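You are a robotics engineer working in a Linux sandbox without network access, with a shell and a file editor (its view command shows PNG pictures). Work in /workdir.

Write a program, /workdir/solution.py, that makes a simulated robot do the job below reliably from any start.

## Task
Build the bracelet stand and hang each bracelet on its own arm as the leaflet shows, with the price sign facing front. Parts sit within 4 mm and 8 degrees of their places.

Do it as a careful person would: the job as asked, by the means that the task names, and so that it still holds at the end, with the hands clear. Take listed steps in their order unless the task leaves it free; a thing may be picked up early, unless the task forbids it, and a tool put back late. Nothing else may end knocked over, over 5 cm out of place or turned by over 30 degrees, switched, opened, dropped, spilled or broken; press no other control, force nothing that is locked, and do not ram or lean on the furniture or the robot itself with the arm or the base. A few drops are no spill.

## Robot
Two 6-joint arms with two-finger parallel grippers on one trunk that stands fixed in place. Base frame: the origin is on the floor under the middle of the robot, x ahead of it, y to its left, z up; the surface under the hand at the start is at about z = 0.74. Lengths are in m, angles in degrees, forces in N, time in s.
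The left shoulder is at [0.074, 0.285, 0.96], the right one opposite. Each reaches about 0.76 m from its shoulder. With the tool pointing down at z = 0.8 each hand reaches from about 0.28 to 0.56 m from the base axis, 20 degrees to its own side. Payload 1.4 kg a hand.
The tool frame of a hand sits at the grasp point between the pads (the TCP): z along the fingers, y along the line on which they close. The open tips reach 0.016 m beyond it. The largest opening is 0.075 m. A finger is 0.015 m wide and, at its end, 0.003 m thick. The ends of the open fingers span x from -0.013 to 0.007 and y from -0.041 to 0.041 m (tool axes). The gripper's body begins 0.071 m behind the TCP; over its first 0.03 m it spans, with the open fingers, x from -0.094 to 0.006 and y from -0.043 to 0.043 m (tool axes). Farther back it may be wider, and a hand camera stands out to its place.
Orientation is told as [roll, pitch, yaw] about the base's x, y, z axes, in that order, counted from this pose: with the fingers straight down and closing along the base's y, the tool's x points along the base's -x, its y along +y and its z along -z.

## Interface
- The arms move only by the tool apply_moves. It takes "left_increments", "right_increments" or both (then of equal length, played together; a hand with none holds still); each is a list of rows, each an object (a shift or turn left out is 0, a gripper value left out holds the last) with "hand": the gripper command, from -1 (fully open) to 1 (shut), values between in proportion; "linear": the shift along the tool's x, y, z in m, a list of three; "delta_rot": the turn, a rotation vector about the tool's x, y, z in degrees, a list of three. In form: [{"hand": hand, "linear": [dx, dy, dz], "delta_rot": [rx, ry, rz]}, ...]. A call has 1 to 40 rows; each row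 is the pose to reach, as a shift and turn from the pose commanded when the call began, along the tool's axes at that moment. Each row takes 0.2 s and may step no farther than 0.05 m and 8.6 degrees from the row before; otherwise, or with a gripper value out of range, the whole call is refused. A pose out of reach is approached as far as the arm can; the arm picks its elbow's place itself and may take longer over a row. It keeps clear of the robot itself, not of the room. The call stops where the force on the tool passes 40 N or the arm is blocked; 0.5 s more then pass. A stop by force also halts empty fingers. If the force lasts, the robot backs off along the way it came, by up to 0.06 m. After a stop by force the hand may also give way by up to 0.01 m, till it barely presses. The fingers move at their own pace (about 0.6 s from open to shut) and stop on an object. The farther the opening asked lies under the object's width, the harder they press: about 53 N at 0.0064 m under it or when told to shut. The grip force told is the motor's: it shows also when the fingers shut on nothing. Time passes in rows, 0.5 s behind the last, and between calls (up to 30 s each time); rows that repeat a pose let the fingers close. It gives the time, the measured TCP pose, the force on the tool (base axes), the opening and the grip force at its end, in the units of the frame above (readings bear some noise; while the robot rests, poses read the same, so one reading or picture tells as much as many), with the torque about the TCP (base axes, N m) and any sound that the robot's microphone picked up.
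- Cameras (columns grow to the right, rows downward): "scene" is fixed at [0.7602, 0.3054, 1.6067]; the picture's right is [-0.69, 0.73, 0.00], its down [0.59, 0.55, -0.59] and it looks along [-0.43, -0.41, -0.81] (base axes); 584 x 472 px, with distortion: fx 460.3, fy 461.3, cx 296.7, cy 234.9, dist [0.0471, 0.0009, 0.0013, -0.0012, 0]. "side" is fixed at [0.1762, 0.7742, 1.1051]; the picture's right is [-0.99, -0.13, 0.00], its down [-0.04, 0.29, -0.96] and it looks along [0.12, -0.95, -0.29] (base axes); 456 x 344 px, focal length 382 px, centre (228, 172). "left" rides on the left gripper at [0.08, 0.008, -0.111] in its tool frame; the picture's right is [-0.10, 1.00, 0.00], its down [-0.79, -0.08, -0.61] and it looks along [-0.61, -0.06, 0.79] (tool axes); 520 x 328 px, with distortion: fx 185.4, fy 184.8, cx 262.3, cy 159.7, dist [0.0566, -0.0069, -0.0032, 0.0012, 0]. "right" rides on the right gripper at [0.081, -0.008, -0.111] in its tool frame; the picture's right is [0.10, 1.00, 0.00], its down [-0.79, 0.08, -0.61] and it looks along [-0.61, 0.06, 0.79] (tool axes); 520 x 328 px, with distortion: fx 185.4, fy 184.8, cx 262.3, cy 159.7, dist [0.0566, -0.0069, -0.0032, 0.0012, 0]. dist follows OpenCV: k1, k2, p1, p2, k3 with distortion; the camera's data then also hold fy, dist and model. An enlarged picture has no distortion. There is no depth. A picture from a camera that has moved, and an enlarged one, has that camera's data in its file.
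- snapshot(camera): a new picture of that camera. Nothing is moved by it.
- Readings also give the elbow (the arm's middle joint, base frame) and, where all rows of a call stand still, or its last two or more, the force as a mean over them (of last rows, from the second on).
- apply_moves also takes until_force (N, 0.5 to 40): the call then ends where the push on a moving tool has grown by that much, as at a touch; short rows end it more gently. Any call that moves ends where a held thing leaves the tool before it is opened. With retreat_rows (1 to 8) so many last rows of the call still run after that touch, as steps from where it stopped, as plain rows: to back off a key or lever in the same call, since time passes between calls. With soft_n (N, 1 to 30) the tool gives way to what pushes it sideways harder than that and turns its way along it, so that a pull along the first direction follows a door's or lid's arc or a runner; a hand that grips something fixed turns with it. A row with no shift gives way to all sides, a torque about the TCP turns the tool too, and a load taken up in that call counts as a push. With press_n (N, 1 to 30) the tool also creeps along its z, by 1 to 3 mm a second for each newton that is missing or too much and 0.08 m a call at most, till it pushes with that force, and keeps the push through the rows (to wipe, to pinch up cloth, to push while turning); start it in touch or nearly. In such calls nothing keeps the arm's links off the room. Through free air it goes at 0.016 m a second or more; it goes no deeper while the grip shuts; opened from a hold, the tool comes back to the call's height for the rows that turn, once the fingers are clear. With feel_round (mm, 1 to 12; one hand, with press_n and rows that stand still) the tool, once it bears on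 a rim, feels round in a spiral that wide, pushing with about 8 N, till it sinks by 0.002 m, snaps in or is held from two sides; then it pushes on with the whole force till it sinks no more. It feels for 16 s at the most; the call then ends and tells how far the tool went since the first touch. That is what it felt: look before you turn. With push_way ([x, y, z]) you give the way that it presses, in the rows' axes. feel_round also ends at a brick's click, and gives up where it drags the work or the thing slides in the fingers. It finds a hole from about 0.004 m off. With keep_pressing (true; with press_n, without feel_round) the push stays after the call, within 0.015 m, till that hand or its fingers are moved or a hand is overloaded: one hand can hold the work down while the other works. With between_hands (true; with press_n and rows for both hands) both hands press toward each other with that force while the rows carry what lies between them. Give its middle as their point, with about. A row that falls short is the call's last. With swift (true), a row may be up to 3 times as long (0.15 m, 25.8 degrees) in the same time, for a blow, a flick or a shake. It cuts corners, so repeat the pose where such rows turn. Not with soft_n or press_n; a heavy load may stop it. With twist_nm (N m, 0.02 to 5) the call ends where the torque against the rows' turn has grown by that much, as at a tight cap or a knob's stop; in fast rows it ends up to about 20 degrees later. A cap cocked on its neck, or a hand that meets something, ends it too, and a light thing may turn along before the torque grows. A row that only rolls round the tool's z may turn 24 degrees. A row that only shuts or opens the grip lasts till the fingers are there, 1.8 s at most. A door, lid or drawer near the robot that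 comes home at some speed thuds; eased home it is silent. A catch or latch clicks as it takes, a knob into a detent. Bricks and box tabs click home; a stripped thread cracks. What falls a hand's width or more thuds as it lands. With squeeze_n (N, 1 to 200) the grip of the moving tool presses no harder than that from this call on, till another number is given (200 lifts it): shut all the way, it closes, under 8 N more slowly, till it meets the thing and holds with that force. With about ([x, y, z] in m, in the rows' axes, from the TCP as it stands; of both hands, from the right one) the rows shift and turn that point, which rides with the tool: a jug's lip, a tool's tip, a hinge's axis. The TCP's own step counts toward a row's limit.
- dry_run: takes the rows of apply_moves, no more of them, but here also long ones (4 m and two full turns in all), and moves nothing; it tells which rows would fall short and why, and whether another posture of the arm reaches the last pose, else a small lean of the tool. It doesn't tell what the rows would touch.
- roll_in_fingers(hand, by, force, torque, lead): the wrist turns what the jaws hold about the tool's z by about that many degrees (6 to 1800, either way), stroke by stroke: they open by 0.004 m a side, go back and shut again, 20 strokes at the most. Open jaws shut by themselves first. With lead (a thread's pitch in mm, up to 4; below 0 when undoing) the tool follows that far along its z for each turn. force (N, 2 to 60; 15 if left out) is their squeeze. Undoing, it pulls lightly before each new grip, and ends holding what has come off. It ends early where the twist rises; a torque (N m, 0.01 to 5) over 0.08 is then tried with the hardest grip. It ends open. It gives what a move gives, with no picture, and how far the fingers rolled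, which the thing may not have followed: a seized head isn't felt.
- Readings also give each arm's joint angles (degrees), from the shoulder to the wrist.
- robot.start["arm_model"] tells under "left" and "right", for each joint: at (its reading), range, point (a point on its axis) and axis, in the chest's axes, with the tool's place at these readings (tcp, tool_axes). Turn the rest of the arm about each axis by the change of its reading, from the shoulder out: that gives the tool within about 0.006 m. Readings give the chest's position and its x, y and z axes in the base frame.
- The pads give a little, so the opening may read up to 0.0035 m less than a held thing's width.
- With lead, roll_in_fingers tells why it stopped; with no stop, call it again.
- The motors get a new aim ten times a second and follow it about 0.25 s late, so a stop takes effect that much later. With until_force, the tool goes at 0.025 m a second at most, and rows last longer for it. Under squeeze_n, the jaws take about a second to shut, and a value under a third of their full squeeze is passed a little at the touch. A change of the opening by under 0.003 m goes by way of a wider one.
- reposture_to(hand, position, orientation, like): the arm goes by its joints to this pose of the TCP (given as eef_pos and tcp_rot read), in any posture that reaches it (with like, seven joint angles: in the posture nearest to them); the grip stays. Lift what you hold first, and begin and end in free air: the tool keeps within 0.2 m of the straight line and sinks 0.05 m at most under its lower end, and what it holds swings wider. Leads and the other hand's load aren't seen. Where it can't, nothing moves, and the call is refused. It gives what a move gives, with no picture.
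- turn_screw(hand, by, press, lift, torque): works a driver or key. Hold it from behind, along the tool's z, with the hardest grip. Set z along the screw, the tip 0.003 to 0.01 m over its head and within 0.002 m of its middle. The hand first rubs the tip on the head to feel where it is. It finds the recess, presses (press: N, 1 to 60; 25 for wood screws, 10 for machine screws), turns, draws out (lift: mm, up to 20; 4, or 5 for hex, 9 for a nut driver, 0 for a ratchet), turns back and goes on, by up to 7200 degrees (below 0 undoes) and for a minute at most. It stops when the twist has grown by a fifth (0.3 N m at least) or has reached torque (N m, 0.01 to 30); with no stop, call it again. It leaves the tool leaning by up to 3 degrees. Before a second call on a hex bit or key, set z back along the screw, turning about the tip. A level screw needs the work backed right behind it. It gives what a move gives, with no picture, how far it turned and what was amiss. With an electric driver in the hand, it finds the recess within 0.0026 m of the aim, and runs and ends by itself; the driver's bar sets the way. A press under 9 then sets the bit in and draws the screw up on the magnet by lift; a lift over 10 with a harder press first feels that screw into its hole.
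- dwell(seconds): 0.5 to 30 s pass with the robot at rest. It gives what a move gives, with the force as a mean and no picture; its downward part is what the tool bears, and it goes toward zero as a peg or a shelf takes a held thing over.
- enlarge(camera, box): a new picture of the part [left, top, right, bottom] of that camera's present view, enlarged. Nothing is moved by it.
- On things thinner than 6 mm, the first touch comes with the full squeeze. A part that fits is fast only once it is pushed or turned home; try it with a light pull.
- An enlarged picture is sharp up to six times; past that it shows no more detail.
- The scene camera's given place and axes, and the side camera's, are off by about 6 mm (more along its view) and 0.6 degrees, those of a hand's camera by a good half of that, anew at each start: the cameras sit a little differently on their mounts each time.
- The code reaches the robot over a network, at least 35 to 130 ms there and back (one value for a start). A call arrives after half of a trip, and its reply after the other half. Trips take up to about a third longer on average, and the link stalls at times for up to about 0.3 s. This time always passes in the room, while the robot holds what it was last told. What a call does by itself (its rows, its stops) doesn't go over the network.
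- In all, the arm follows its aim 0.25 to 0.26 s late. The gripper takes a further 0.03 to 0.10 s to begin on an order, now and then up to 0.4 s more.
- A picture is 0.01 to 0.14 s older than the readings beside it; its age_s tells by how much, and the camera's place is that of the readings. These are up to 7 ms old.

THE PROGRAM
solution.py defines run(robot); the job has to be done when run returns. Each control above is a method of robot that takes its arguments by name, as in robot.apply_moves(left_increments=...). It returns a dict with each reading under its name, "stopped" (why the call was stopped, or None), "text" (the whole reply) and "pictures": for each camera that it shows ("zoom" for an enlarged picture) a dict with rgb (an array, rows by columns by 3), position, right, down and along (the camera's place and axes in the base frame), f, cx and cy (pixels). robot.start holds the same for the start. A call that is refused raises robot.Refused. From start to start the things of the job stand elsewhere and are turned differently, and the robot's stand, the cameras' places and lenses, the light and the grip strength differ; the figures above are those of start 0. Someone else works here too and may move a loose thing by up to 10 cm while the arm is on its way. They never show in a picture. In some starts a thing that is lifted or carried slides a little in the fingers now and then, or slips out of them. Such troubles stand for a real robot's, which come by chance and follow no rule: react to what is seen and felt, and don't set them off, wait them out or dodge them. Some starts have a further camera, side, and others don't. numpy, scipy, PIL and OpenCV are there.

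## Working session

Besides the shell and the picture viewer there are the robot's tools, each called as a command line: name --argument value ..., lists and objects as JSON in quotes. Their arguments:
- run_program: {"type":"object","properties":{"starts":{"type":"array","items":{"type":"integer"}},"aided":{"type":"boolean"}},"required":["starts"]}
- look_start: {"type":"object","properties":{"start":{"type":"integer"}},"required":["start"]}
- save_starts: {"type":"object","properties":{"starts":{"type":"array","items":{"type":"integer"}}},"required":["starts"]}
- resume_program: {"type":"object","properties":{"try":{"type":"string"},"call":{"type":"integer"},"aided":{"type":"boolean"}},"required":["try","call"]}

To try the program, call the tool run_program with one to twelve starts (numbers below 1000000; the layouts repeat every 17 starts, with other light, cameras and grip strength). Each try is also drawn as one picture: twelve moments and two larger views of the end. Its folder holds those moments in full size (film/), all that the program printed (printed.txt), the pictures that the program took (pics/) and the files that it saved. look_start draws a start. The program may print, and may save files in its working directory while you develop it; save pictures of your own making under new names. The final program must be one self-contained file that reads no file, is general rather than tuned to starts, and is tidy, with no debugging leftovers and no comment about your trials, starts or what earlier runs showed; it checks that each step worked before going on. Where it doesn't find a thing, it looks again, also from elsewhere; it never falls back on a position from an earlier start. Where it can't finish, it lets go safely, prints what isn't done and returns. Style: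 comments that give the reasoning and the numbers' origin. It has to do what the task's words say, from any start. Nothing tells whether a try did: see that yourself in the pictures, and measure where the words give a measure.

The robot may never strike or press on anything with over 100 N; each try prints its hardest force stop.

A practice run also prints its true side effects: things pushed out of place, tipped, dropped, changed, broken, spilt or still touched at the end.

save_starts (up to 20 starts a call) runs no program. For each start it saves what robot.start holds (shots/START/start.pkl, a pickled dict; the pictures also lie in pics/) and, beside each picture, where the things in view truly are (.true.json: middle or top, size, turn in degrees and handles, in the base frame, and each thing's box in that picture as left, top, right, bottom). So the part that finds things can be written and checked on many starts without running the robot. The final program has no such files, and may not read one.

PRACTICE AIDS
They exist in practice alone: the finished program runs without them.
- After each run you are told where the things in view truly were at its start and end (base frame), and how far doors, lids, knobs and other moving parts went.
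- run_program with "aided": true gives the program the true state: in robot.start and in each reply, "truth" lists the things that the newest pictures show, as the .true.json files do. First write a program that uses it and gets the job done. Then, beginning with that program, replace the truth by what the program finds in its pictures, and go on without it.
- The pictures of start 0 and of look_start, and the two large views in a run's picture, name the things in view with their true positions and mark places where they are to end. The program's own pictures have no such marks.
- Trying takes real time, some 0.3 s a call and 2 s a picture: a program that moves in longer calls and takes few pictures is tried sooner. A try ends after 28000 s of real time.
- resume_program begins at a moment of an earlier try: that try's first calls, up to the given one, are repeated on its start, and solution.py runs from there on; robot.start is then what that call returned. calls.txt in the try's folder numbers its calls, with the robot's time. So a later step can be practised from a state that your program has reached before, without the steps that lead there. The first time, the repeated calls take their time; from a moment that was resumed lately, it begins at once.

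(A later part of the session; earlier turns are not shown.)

```bash
cd /workdir; cat src/i_job.py
```

```text
# -------------------------------------------------------------------------------------------- the job

# Views that between them cover the table, for the left hand: x, y, z, yaw, tilt. They differ widely in
# posture, which lets the filter tell the joints' errors from the things' places.
SURVEY = [(0.30, 0.40, 1.02, 10, 8), (0.40, 0.30, 1.03, 0, 20), (0.30, 0.30, 1.01, -90, 0),
          (0.30, 0.08, 1.0, -90, 0), (0.30, 0.12, 1.02, -25, 8), (0.27, 0.25, 1.01, -40, -3)]

# Large and tall things are sought first; what they account for is no evidence for the rest.
THINGS = ["base", "rack", "tall post", "medium post", *FIXTURES, "bar 1", "bar 2", "bar 3", *BRACELETS, "sign",
          "short post", "cone"]


class Job:
    def __init__(self, robot):
        self.world = World(robot)
        self.hands = self.world.arms
        self.things = {name: Body(self.world, name.rstrip(" 123")) for name in THINGS}
        self.slots = {self.things[colour]: Body(self.world, "slot") for colour in BRACELETS}
        # The parts that have been handled, with the goals where they may be found.
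        self.handled, self.touch_ups, self.inspected, self.unseen = {}, Counter(), set(), []
        self.known, self.first_views, self.surveyed, self.roomy, self.home = {}, {}, False, False, None

    def prepare(self):
        """Ties each hand's camera to its fingers and clears the view."""
        world = self.world
        for hand in self.hands:
            x, y, _ = hand.pose[:3, 3]
            hand.drive(hand.between(hand.angles, hand.reach(tool(x - 0.02, y, 1.02, 0, 6)), 0.02)[1:], grip=FULL_OPEN)
            view = picture(world, hand.name, cube(hand.pose, (0.01, 0.05, 0.018)))
            match = Match(view, [Fingertip(hand, 1), Fingertip(hand, -1)], 6, 0.8)
            if match.score > 0.55:
                match.commit()
            world.remove(view)
            hand.park()

    def keep_view(self, hand, points=None):
        view = picture(self.world, hand.name, points)
        view.attach(None)
        return view

    def pair(self, view, key):
        """Keeps a view of the first survey, or pairs a later one with it, which shows what has come to lie there."""
        if not self.surveyed:
            self.first_views[key] = view
        elif key in self.first_views and gap(view.pose, self.first_views[key].pose)[0] < 0.02:
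            view.earlier = self.first_views[key]
        return view

    def survey(self, elsewhere):
        """Pictures of the whole table from the free hands, from the same places as at first or from others."""
        views = []
        for hand in self.hands:
            hand.park()
        for hand in (hand for hand in self.hands if not hand.held):
            hand.grip(0.004)
            for k, place in enumerate(SURVEY):
                x, y, z, yaw, tilt = RANDOM.normal(place, elsewhere * np.array([0.02, 0.04, 0, 15, 4]))
                pose = tool(x, y * hand.side, z, yaw * hand.side, tilt)
                if (hand, k) in self.first_views and not elsewhere:
                    pose = self.first_views[hand, k].pose @ inv(self.world.cameras[hand.name].local)
                # A view that the stand is in the way of is raised.
                raised = at(z=np.array([0, 0.015, 0.03, 0.06])) @ pose
                q = inverse(hand.side, raised).clip(LOW + hand.bias, HIGH + hand.bias)
                for posture in q[hand.room(q, hand.obstacles()) > 0.02][:1]:
                    with suppress(Trouble):
                        hand.travel(forward(hand.side, posture))
                        views.append(self.pair(self.keep_view(hand), (hand, k)))
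            hand.park()
        if self.surveyed:
            views.append(self.pair(picture(self.world, "scene"), "scene"))
        return views + [self.keep_view(hand) for hand in self.hands if hand.held]

    def stands(self, body, views):
        """Whether nothing in the views speaks against where a body is thought to be."""
        if body.lost:
            return False
        # A post that bears a bar is hard to see, but cannot have moved without it.
        if body.kind in FIXTURES or body.parent in self.hands or body.kind in POSTS and body.bears:
            return True
        before = self.world.snapshot()
        if confirm(body, views, unseen=1) > 0.7:
            return True
        self.world.restore(before)
        return False

    def guesses(self, body, views, trust):
        """Where a body may be; its present place gets a bonus of trust."""
        if body.parent in self.hands:
            guesses = guesses_in_hand(body, next(view for view in views if view.name == body.parent.name))
            return [(guesses[0][0] + trust, body.local, body.give / 4, body.parent)] + guesses
        evidence, goal = Evidence(views, WORK_AREA, body), self.handled.get(body)
        guesses = guesses_for(body, evidence, self.surveyed)
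        for guess in goal.guesses()[::-1] if goal else ():
            guesses.insert(0, (evidence.score(body.shape, goal.parent.pose @ guess[0]) + 0.2, *guess))
        if not body.lost:
            guesses.insert(0, (evidence.score(body.shape, body.pose) + trust, body.local, body.give / 4, body.parent))
        return guesses

    def seek(self, body, views, trust):
        """Puts a body where the views make it likeliest; tells whether they bear that out well."""
        before, give = self.known[body]
        # All else is placed by the base, so it is fitted in more views and from more guesses.
        most, tries = (12, 10) if body.kind == "base" else (4, 3)
        support = best_guess(body, views, self.guesses(body, views, trust), most, tries)
        stayed = gap(before, body.pose)[0] < 0.008 and not body.lost
        if stayed:
            body.give = give
        if self.surveyed and body.kind == "bar" and not body.parent and (not stayed or gap(before, body.pose)[1] > 30):
            body.sockets = SIDES_OF_BAR
        T = body.pose
        if body in self.slots and abs(T[2, 3] - TABLE - body.shape.rests[0, 2, 3]) < 0.005:
            # A bracelet that stands upright is in a slot of a holder.
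            self.slots[body].local = at(T[0, 3], T[1, 3], TABLE) @ rz(np.degrees(np.arctan2(-T[0, 1], T[1, 1])))
        print("   seek", body.kind, "%.2f" % support, body.pose[:3, 3] * 1e3, stayed)
        found = support > (0.55 if stayed or body.kind in FIXTURES else 0.73)
        if found and not self.surveyed and body.kind not in FIXTURES:
            self.world.ground.append(T[:2, 3])
        return found

    def look_closer(self, body, views, trust):
        """Looks at the likeliest places of a body in turn, enlarged and then from near by, till one is borne out."""
        visited = []
        while len(visited) < 4 and len(views) < 30:
            poses = [pose if parent is None else parent.pose @ pose
                     for _, pose, _, parent in self.guesses(body, views, 0)]
            poses = [body.pose] * (not body.lost) + poses
            poses = [pose for pose in poses if all(gap(pose, place)[0] > 0.05 for place in visited)] + poses
            if not poses:
                break
            visited.append(poses[0])
            spots = apply(poses[0], [p for _, p in body.shape.spots])
            if self.surveyed and share_seen(self.world, "scene", spots, body) > 0.5:
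                views.append(picture(self.world, "scene", cube(at(*spots.mean(0)), (0.11, 0.11, 0))))
                fit(views[-1], [], neighbours(self.world, spots.mean(0), body))
                if self.seek(body, views, trust):
                    return True
            for hand in sorted((h for h in self.hands if not h.held), key=lambda h: -h.side * spots[0, 1]):
                hand.other.park()
                across = poses[0][:3, [0, 2]] * (body.kind == "sign")
                if go_and_see(hand, spots, body, across=across, floor=TABLE + 0.1):
                    views.append(self.keep_view(hand))
                    fit(views[-1], [], neighbours(self.world, spots.mean(0), body))
                    if self.seek(body, views, trust):
                        return True
                    break
        return False

    def take_stock(self, suspect=None, elsewhere=False):
        """Finds all things, or those again that are no longer where they were."""
        world, doubtful = self.world, []
        self.first_views = {key: view for key, view in self.first_views.items() if view.layout}
        for view in [view for view in world.views if not view.layout]:
            world.remove(view)
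        views = self.survey(elsewhere)
        self.known = {body: (body.pose, body.give) for body in self.things.values()}
        for name, body in self.things.items():
            if bar_through(body):
                # A hand may have brushed it, which only a close look tells.
                self.inspected.add(body)
                doubtful.append((body, 0))
            elif body is suspect or not self.stands(body, views):
                # Small things have look-alikes in the clutter, so it takes more to believe that they have moved.
                trust = 0.4 if body is not suspect and body.shape.draw else 0.1
                found = self.seek(body, views, trust)
                if not found and name in FIXTURES:
                    # In a wrong place it would hide the things that really are there.
                    body.forget()
                elif not found:
                    doubtful.append((body, trust))
            if name == "medium post" and not self.surveyed:
                # The large things, now known, tie the fixed camera to the hands.
                views.append(self.pair(picture(world, "scene"), "scene"))
                match = Match(views[-1], [b for b in world.bodies if not b.lost] or [body], 8)
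                if match.score > 0.6:
                    match.commit()
        self.unseen = [body for body, trust in doubtful if not self.look_closer(body, views, trust)]
        for view in views:
            if view in self.first_views.values():
                view.layout = {body: inv(view.pose) @ body.pose for body in world.bodies}
            else:
                world.remove(view)
        self.surveyed = True

    def steps(self):
        """The leaflet's steps as (part, goal); within a step the place farthest from the robot comes first."""
        things, base = self.things, self.things["base"]
        posts = sorted(POSTS, key=lambda name: -(base.pose @ at(y=POSTS[name][1]))[0, 3])
        # The bars are alike. The farthest suits the farthest post, as the hand must lean for both.
        bars = sorted((things[f"bar {k}"] for k in "123"), key=lambda b: (b.parent not in self.hands, -b.pose[0, 3]))
        mounted = {bar.parent.kind: bar for bar in bars if isinstance(bar.parent, Body)}
        loose = [bar for bar in bars if bar not in mounted.values()]
        bars = {name: mounted.get(name) or loose.pop(0) for name in posts}
        rings = sorted(BRACELETS, key=lambda c: (BRACELETS[c][0] != "tall post", posts.index(BRACELETS[c][0])))
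        steps = [(things[name], Joint(base, at(0, POSTS[name][1], BASE_TOP - TENON), TENON, 0.0015)) for name in posts]
        for name in posts:
            seat = at(z=POSTS[name][0] - TENON + BAR_HALF)
            steps.append((bars[name], Joint(things[name], seat, TENON, 0.0015, at(z=-BAR_HALF))))
        steps.append((things["cone"], Joint(base, at(*CONE_HOLE, BASE_TOP - 0.012), 0.012, 0.001)))
        steps.append((things["sign"], Joint(base, at(*SIGN_SLOT, BASE_TOP - SIGN_DEPTH), SIGN_DEPTH, 0.0005)))
        for colour in rings:
            post, x = BRACELETS[colour]
            # A bracelet swings when it is let go, so only a later look can tell that it hangs askew.
            steps.append((things[colour], Peg(bars[post], x, things[colour] in self.inspected)))
        return steps

    def undone(self):
        """The steps still to be done. Setting a bracelet right may upset others, so it comes last, with four tries."""
        steps = [(part, goal, bar_through(part) is goal.parent) for part, goal in self.steps() if not goal.holds(part)]
        return ([(part, goal) for part, goal, hangs in steps if not hangs]
                + [(part, goal) for part, goal, hangs in steps if hangs and self.touch_ups[part] < 4])

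    def hardship(self, shift):
        """What placing the cone and the sign, at the very front, would cost were the stand shifted so."""
        world, base = self.world, self.things["base"]
        before, total = world.snapshot(), 0
        base.local = at(*shift) @ base.local
        for part, goal in self.undone():
            if part.kind in ("cone", "sign"):
                site, grasps, obstacles = goal.site(part), part.shape.grasps(3000), scenery(part)
                holds = [hold for hand in self.hands for hold in best_holds(hand, [site], *grasps, obstacles)]
                total += min((hold.cost for hold in holds), default=20)
            goal.take(part)
        world.restore(before)
        return total

    def make_room(self):
        """Shifts the stand where it stands too near the robot or too far; it must stay within 5 cm."""
        base, now = self.things["base"], self.hardship([0, 0, 0])
        self.home = base.pose if self.home is None else self.home
        print("   hardship", now)
        if now > 7:
            spine = line(at(y=-0.13), at(y=0.13), 0.02)[:, None, :3, 3]
            rim = apply(base.pose, spine + [(x, 0, 0.013) for x in (-0.1, 0, 0.1)])
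            others = [(b.shape, b.pose) for b in self.world.bodies if b.root is not base]
            shifts = apply(rz(around(90)), [(0.04, 0, 0)])[:, 0] + (self.home - base.pose)[:3, 3]
            shifts = [shift for shift in shifts if clearance(rim + shift, 0, others).min() > 0.003]
            costs = [self.hardship(shift) for shift in shifts]
            print("   hardship", shifts, costs)
            if costs and min(costs) < now - 3:
                drag(self.things["medium post"], shifts[np.argmin(costs)])
        self.roomy = True

    def deliver(self, part, goal):
        if part.lost or goal.parent.lost:
            raise Missing(part if part.lost else goal.parent, "has not been found")
        self.touch_ups[part] += bool(bar_through(part))
        self.inspected.discard(part)
        for hand in self.hands:
            if hand.held not in (None, part):
                set_down(hand)
        for _ in range(6):
            if len(part.sockets) > 1:
                find_socket(part)
            holds = plan(part, goal)
            if part.parent not in self.hands:
                pick(holds[0], part)
                self.handled[part] = goal
            elif len(holds) > 1:
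                take_over(holds[1], part)
            elif not holds:
                set_down(part.parent)
            else:
                return (plug if isinstance(goal, Joint) else hang)(holds[0], part, goal)
        raise Trouble(f"the {part.kind} finds no hold that suits its place")

    def recover(self, trouble, failures):
        """Brings the hands and the knowledge of the scene back into order."""
        for hand in self.hands:
            back_off(hand)
        # After every third failure in a row the table is seen from other places and a hold is given up for a new one.
        afresh = failures % 3 == 0
        if isinstance(trouble, Missing):
            self.world.trunk = EYE
            self.take_stock(trouble.body, afresh)
        elif failures > 1 or any(part.lost for part, _ in self.steps()):
            suspect = next((part for part, _ in self.undone()[:1] if part.parent not in self.hands), None)
            self.take_stock(suspect, afresh)
        for hand in self.hands:
            if hand.held and hand.held.kind != "sign" and afresh:
                with suppress(Trouble):
                    set_down(hand)

    def work(self):
        """Goes through the steps till a last survey finds them all done, or till eight tries in a row fail."""
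        trouble, failures = None, 0
        for _ in range(50):
            try:
                if trouble:
                    self.recover(trouble, failures)
                if not self.surveyed:
                    self.prepare()
                if not (self.surveyed and self.undone()):
                    self.take_stock()
                if not self.undone():
                    return
                if not self.roomy and self.undone()[0][0].kind not in POSTS:
                    self.make_room()
                self.deliver(*self.undone()[0])
                trouble, failures, self.world.trunk = None, 0, EYE
            # A fit or a plan that breaks down in its numbers is a failed try like any other.
            except (Trouble, ArithmeticError, LookupError, ValueError) as error:
                print("Trying again:", error)
                trouble, failures = error, failures + 1
                if failures == 8:
                    return

    def leave(self):
        """Puts down what is still held and takes the hands clear, with three tries for each."""
        for hand in self.hands * 3:
            with suppress(Trouble):
                back_off(hand)
                if hand.held:
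                    set_down(hand)
                hand.park()


def run(robot):
    job = Job(robot)
    job.work()
    job.leave()
    undone = [part.kind + " bracelet" * (part.kind in BRACELETS) for part, goal in job.steps()
              if part in job.unseen or not goal.holds(part)]
    print("Not seen in place: " + ", ".join(undone) if undone else "The stand is built and the bracelets hang on it.")
```

```bash
cd /workdir; cat src/g_planning.py
```

```text
# ------------------------------------------------------------------------------------ choosing grasps

# The open fingers keep this far from a part, and come and go along this much of the tool's axis.
PLAY, BACK = 0.007, 0.036
# A part waits this far over its joint; a shorter move would be spoilt by the joints' sticking.
HOVER = 0.012
# The costs below are rough risks on one scale, on which passing a part to the other hand counts this much.
PASSING = 2.5

Hold = namedtuple("Hold", "cost hand grasp width poses")


class Site:
    """Where a part is taken or left: the poses that it may have, and the shifts that lead it away.

    A skew is a turn, in the part's axes, by which the hand comes at it askew.
    """

    def __init__(self, poses, way, costs=0.0, skews=EYE):
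        self.poses, self.skews = np.broadcast_arrays(np.reshape(poses, (-1, 4, 4)), skews)
        self.way, self.costs = np.array(way, float), costs * np.ones(len(self.poses))

    def hands(self, grasps, which):
        """The hand's poses for some grasps at some of the poses; it is skewed about the spot between its tips."""
        H = self.poses[which] @ self.skews[which] @ grasps
        H[..., :3, 3] = (self.poses[which] @ grasps @ [0, 0, 0.006, 1])[..., :3] - 0.006 * H[..., :3, 2]
        return H

    def stops(self, H):
        """Hand poses that the site calls for, each with the gap between the pads and the part."""
        return ([(H @ at(z=-back), PLAY) for back in (0, BACK / 2, BACK)]
                + [(at(*shift) @ H, 0) for shift in self.way])

    def postures(self, hand, grasps, slack):
        """Cost for each grasp and each of the poses, from the nearness of the joints' ends."""
        H, slack = self.hands(grasps[:, None], slice(None)).reshape(-1, 4, 4), min(slack, 1.0)
        index = np.flatnonzero(hand.headroom(inverse(hand.side, H)) > -slack)
        least = np.min([hand.headroom(inverse(hand.side, T)) for T, _ in self.stops(H[index])], 0)
        costs = np.full(len(H), np.inf)
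        costs[index] = np.where(least > -slack, 2.5 * np.exp(-least / 7), np.inf)
        return costs.reshape(len(grasps), -1) + self.costs

    def crowding(self, hand, grasps, widths, costs, obstacles, slack):
        """Adds to such costs, for each grasp's best poses, what the nearness of obstacles is worth."""
        most = min(max(12, 1500 // len(costs)), costs.shape[1])
        costs = np.where(costs <= np.sort(costs, 1)[:, most - 1:most], costs, np.inf)
        g, p = np.nonzero(np.isfinite(costs))
        room = np.full(len(g), 0.03)
        for T, play in self.stops(self.hands(grasps[g], p)):
            i = np.flatnonzero(room > -0.001 * slack)
            if len(i):
                points = arm_balls(hand.side, inverse(hand.side, T[i]), widths[g[i]] + 2 * play)
                room[i] = np.minimum(room[i], arm_room(points, obstacles))
        costs[g, p] += np.where(room > -0.001 * slack, 5 * np.exp(-np.maximum(room, -0.004) / 0.004), np.inf)
        return costs


def bar_through(part):
    """The bar that runs through a bracelet; None if there is none."""
    return next((bar for bar in part.world.bodies if bar.kind == "bar" and part.kind in BRACELETS and not bar.lost
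                 and (abs((inv(bar.pose) @ part.pose)[:3, 3]) < [0.085, 0.02, 0.025]).all()), None)


def origin(part):
    """The site at which a part is taken. A bracelet that hangs is only raised off its bar."""
    way = [(0, 0, 0.005)] if bar_through(part) else [(0, 0, 0.015), (0, 0, 0.032)]
    # Coming at a part askew gains reach. A post that lies loose rolls to suit the pads. The sign tips
    # in its slot and turns the light rack with it, by well under the 30 degrees allowed.
    if part.kind in POSTS and abs(part.pose[2, 2]) < 0.8:
        rolls = np.array([0, -15, 15, -30, 30])
        return Site(part.pose, way, abs(rolls) / 6, rz(rolls))
    if part.kind == "sign" and part.parent and part.parent.kind == "rack":
        turns, tips = (a.ravel() for a in np.meshgrid([0, -8, 8, -16, 16], [0, -6, 6, -12, 12]))
        return Site(part.pose, way, abs(turns) / 4 + abs(tips) / 3, rz(turns) @ rx(tips))
    return Site(part.pose, way)


class Joint:
    """A plug-in joint. The part sinks by depth to its seat on the parent; tip is its spot that enters first."""

    def __init__(self, parent, seat, depth, lead_in, tip=EYE):
        self.parent, self.seat, self.depth, self.lead_in, self.tip = parent, seat, depth, lead_in, tip

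    def pose(self, height=0.0):
        return self.parent.pose @ at(z=height) @ self.seat

    @property
    def mouth(self):
        return self.pose(self.depth) @ self.tip

    def guesses(self):
        """Poses that a part may have been left in here, from home to the rim, each with its covariance and parent."""
        return [(self.seat, spread([0.0003, 0.0003, 0.001], 0.7), self.parent),
                (at(z=self.depth / 2) @ self.seat, spread([0.002, 0.001, 0.003], [2, 5, 1]), self.parent),
                (at(z=self.depth) @ self.seat, spread([0.003, 0.003, 0.002], 2), self.parent)]

    def take(self, part):
        part.put(*self.guesses()[0])
        part.give = spread([0.0005, 0.0005, 0.005], 1.5)

    def upright(self, part):
        """A part that has caught on the rim with one corner may be low enough, but it is tilted."""
        return part.pose[:3, 2] @ self.pose()[:3, 2] > np.cos(np.radians(5))

    def holds(self, part):
        home = gap(part.local @ self.tip, self.seat @ self.tip)[0] < 0.003 and self.upright(part)
        return part.parent is self.parent and (part.bears or home)

    def site(self, part):
        return Site(self.pose() @ part.shape.turns, [(0, 0, self.depth / 2), (0, 0, self.depth + HOVER)])


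class Peg:
    """A bracelet's place on an arm of a bar. Unless exact, any place on that arm will do."""
    # The ring's inside, and how far its middle hangs under the bar's axis.
    INSIDE = Beads.CIRCLE - Beads.BEAD
    DROOP = INSIDE - 0.0155

    def __init__(self, parent, x, exact):
        self.parent, self.seat, self.exact = parent, at(x, 0, -self.DROOP) @ rz(90), exact

    def guesses(self):
        return [(at(x) @ self.seat @ rz(yaw), spread([0.001, 0.004, 0.001], [3, 6, 7]), self.parent)
                for x in (0, -0.012, 0.012, -0.024, 0.024) for yaw in (0, -18, 18)]

    def take(self, part):
        part.put(*self.guesses()[0])

    def holds(self, part):
        # The task allows 4 mm and 8 degrees; a little of that is left to the error of sight.
        off, askew = abs(part.local[0, 3] - self.seat[0, 3]), np.degrees(np.arccos(min(abs(part.local[0, 1]), 1)))
        return part.parent is self.parent and (off < 0.0035 and askew < 7.5 if self.exact else off < 0.03)

    def site(self, part):
        """The ring is let go just over the bar. A lean, for the hand's sake, swings out by itself; a twist stays."""
        bar, x = self.parent.pose, self.seat[0, 3]
        # The bar dips under the ring by the play in its socket, so that the ring lands a little farther out.
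        release = bar @ at(-0.0005 * np.sign(x), 0, 0.003) @ self.seat
        yaw, lean = (a.ravel() for a in np.meshgrid([-12, -4, 0, 4, 12], [-24, -12, 0, 12, 24]))
        poses = release @ at(z=self.INSIDE) @ rz(yaw) @ rx(lean) @ at(z=-self.INSIDE)
        # It comes from 22 mm past the bar's end, with the bar in its middle.
        outs = [0] if bar_through(part) else np.linspace(0, 0.108 - abs(x), 3)
        way = [np.sign(x) * out * bar[:3, 0] + [0, 0, 0.008 * (len(outs) > 1)] for out in outs]
        others, balls = scenery(part, self.parent), part.shape.balls
        room = np.min([clearance(apply(at(*s) @ poses, balls[:, :3]), balls[:, 3], others) for s in way], 0)
        costs = (yaw / 2.5) ** 2 + (lean / 20) ** 2 + 3 * np.exp(-room / 0.003)
        keep = np.argsort(costs)[:17]
        return Site(chain(poses[keep], part.shape.turns), way, np.repeat(costs[keep], len(part.shape.turns)))


def scenery(part, *without):
    """The obstacles that stay while a part is handled."""
    return [(SHAPES["trunk"], part.world.trunk)] + [b.obstacle for b in part.world.bodies if b not in (part, *without)]


def best_holds(hand, sites, grasps, widths, costs, obstacles, slack=0.0):
    """Grasps that serve at all the sites, best first. With slack the hand may graze things by so many mm."""
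    tables = []
    for site in sites:
        tables.append(np.vstack([site.postures(hand, grasps[i:i + 100], slack) for i in range(0, len(grasps), 100)]))
        keep = np.isfinite(tables[-1]).any(1)
        grasps, widths, costs, tables = grasps[keep], widths[keep], costs[keep], [t[keep] for t in tables]
        if not keep.any():
            return []
    least = costs + sum(t.min(1) for t in tables)
    order, found = np.argsort(least), []
    for first in range(0, len(order), 100):
        i, rated = order[first:first + 100], []
        if len(found) > 30 and min(f.cost for f in found) < least[i[0]] + 0.3:
            break
        for site, table in zip(sites, tables):
            if len(i):
                rated.append(site.crowding(hand, grasps[i], widths[i], table[i], obstacles, slack))
                keep = np.isfinite(rated[-1]).any(1)
                i, rated = i[keep], [r[keep] for r in rated]
        found += [Hold(costs[k] + sum(r[n].min() for r in rated), hand, grasps[k], widths[k],
                       [site.hands(grasps[k], r[n].argmin()) @ inv(grasps[k]) for site, r in zip(sites, rated)])
                  for n, k in enumerate(i)]
    return sorted(found, key=lambda f: f.cost)


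def hand_balls(hold):
    """The balls of a hand that holds a part or backs away from it, in the part's frame."""
    fingers = [apply(at(y=s * (hold.width / 2 + play)), FINGER_BALLS[:, :3] * [1, s, 1])
               for play in (0, PLAY) for s in (1, -1)]
    return apply(hold.grasp, np.vstack([np.array(ARM_BALLS[6])[:, :3]] + fingers))


def sharing(first, second):
    """For each pair from two lists of holds, the cost of having both hands on the part."""
    radii = np.r_[RADII[HAND], RADII[FINGERS]]
    theirs = np.vstack([hand_balls(hold) for hold in second])
    gaps = np.array([((cdist(theirs, hand_balls(hold)) - radii).min(1).reshape(len(second), -1) - radii).min(1)
                     for hold in first])
    return np.where(gaps > 0.004, PASSING + 5 * np.exp(-abs(gaps) / 0.005), np.inf)


def meeting(giver, taker, part, obstacles):
    """A pose of the part in free air at which one hold can follow the other; None if there is none."""
    one, two = giver.hand.side, taker.hand.side
    poses = forward(one, uniform(LOW + 8, HIGH - 8, (20000, 6))) @ inv(giver.grasp)
    poses = poses[(abs(poses[:, :3, 3] - [0.4, 0, 1.02]) < [0.2, 0.25, 0.16]).all(1)]
    poses = (at(*RANDOM.normal(0, 0.04, (3, 12, 1))) @ poses).reshape(-1, 4, 4)
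    q = np.array([inverse(side, poses @ hold.grasp @ at(z=-back))
                  for back in (0, BACK + 0.02) for side, hold in ((one, giver), (two, taker))])
    spare = np.minimum(giver.hand.headroom(q[::2]), taker.hand.headroom(q[1::2])).min(0)
    for i in np.argsort(-spare)[:40]:
        a, b = arm_balls(one, q[0, i], giver.width), arm_balls(two, q[1, i], taker.width)
        apart = cdist(a, b) - RADII - RADII[:, None]
        apart[HAND, HAND] = 1
        load = apply(poses[i], part.shape.balls[:, :3])
        if (spare[i] > 4 and apart.min() > 0.025 and arm_room(np.array([a, b]), obstacles).min() > 0.028
                and clearance(load[None], part.shape.balls[:, 3], obstacles)[0] > 0.028):
            return poses[i]
    return None


def plan(part, goal, slack=0):
    """The holds that bring a part to its goal, from the first (or present) one on.

    The last has the part's final pose; one that takes the part from the other hand has their meeting pose first.
    A part at the very end of the reach calls for more samples and for slack: a finger may brush the table.
    No holds at all mean that the part must be set down and taken anew.
    """
    hands, obstacles = part.world.arms, scenery(part)
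    there, (grasps, widths, costs) = goal.site(part), part.shape.grasps(4000 * (1 + 2 * slack))
    if part.kind in POSTS or part.kind in ("cone", "sign"):
        # The hand's own camera sees the joint only in this band before the fingers.
        costs = costs + 0.8 * (abs(inv(grasps)[:, 0, 3] - 0.042) > 0.033)

    def some(hand, site):
        """Holds of all sorts that serve at one site."""
        found = best_holds(hand, [site], grasps[::3], widths[::3], 0 * costs[::3], obstacles, slack)[:60]
        own = {g.tobytes(): c for g, c in zip(grasps, costs)}
        found = [hold._replace(cost=hold.cost + own[hold.grasp.tobytes()]) for hold in found]
        return found + best_holds(hand, [site], grasps[1::3], widths[1::3], costs[1::3], obstacles, slack)[:40]

    if part.parent in hands:
        here, now = None, Hold(0, part.parent, inv(part.local), part.parent.opening, [])
        direct = best_holds(now.hand, [there], now.grasp[None], np.array([now.width]), np.zeros(1), obstacles,
                            slack + 1.5)
    else:
        here = origin(part)
        direct = [hold for hand in hands
                  for hold in best_holds(hand, [here, there], grasps, widths, costs, obstacles, slack)[:1]]
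    best = min(direct, key=lambda hold: hold.cost, default=None)
    bound = np.inf if best is None else best.cost - (0 if here else 3)
    chains, givers = [], hands if bound > PASSING + 1 and not bar_through(part) else []
    firsts = {hand: some(hand, here) if here else [now] * (hand is now.hand) for hand in givers}
    lasts = {hand: some(hand, there) for hand in givers}
    for hand in (hand for hand in givers if firsts[hand]):
        start, direct_ends, own_ends = firsts[hand], lasts[hand.other], lasts[hand]
        before = np.array([hold.cost for hold in start])[:, None]
        if direct_ends:
            total = before + sharing(start, direct_ends) + [hold.cost for hold in direct_ends]
            chains += [(total[i, j], [start[i], direct_ends[j]]) for j, i in enumerate(total.argmin(0))]
        if own_ends:
            # The other hand holds the part for a moment, so that this one can take it anew.
            middles = [Hold(costs[k], hand.other, grasps[k], widths[k], []) for k in choice(len(grasps), 80)]
            into, onward = before + sharing(start, middles), sharing(middles, own_ends) + [h.cost for h in own_ends]
            chains += [(into[:, m].min() + hold.cost + onward[m].min(),
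                        [start[into[:, m].argmin()], hold, own_ends[onward[m].argmin()]])
                       for m, hold in enumerate(middles)]
    for cost, holds in sorted(chains, key=lambda c: c[0])[:25]:
        if cost < bound:
            poses = [meeting(a, b, part, obstacles) for a, b in zip(holds, holds[1:])]
            if all(pose is not None for pose in poses):
                return holds[:1] + [hold._replace(poses=[pose] + hold.poses) for hold, pose in zip(holds[1:], poses)]
    if best or slack < 4:
        return [best] if best else plan(part, goal, slack + 2)
    # At the worst it is taken in any way at all, to be set down where it can be taken better.
    # That is no help for the sign, which the fingers cannot get under once it lies flat.
    if any(lasts.values()) and part.kind != "sign":
        if not here:
            return []
        for slack in (4, 6, 9):
            holds = [hold for hand in hands
                     for hold in best_holds(hand, [here], grasps, widths, costs, obstacles, slack)]
            if holds:
                return [min(holds, key=lambda hold: hold.cost)]
    raise Missing(part, "has no grasp that brings it to its place")
```

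```bash
cd /workdir; python dev/plain.py; grep -n 'print(' solution.py; grep -n -i 'open(\|pickle\|truth\|np.save\|imwrite' solution.py; cp solution.py dev/plain_044.py
```

```text
once only: ['run']
2804 lines; 0 over 120; longest 120
2783:                print("Trying again:", error)
2804:    print("Not seen in place: " + ", ".join(undone) if undone else "The stand is built and the bracelets hang on it.")
```

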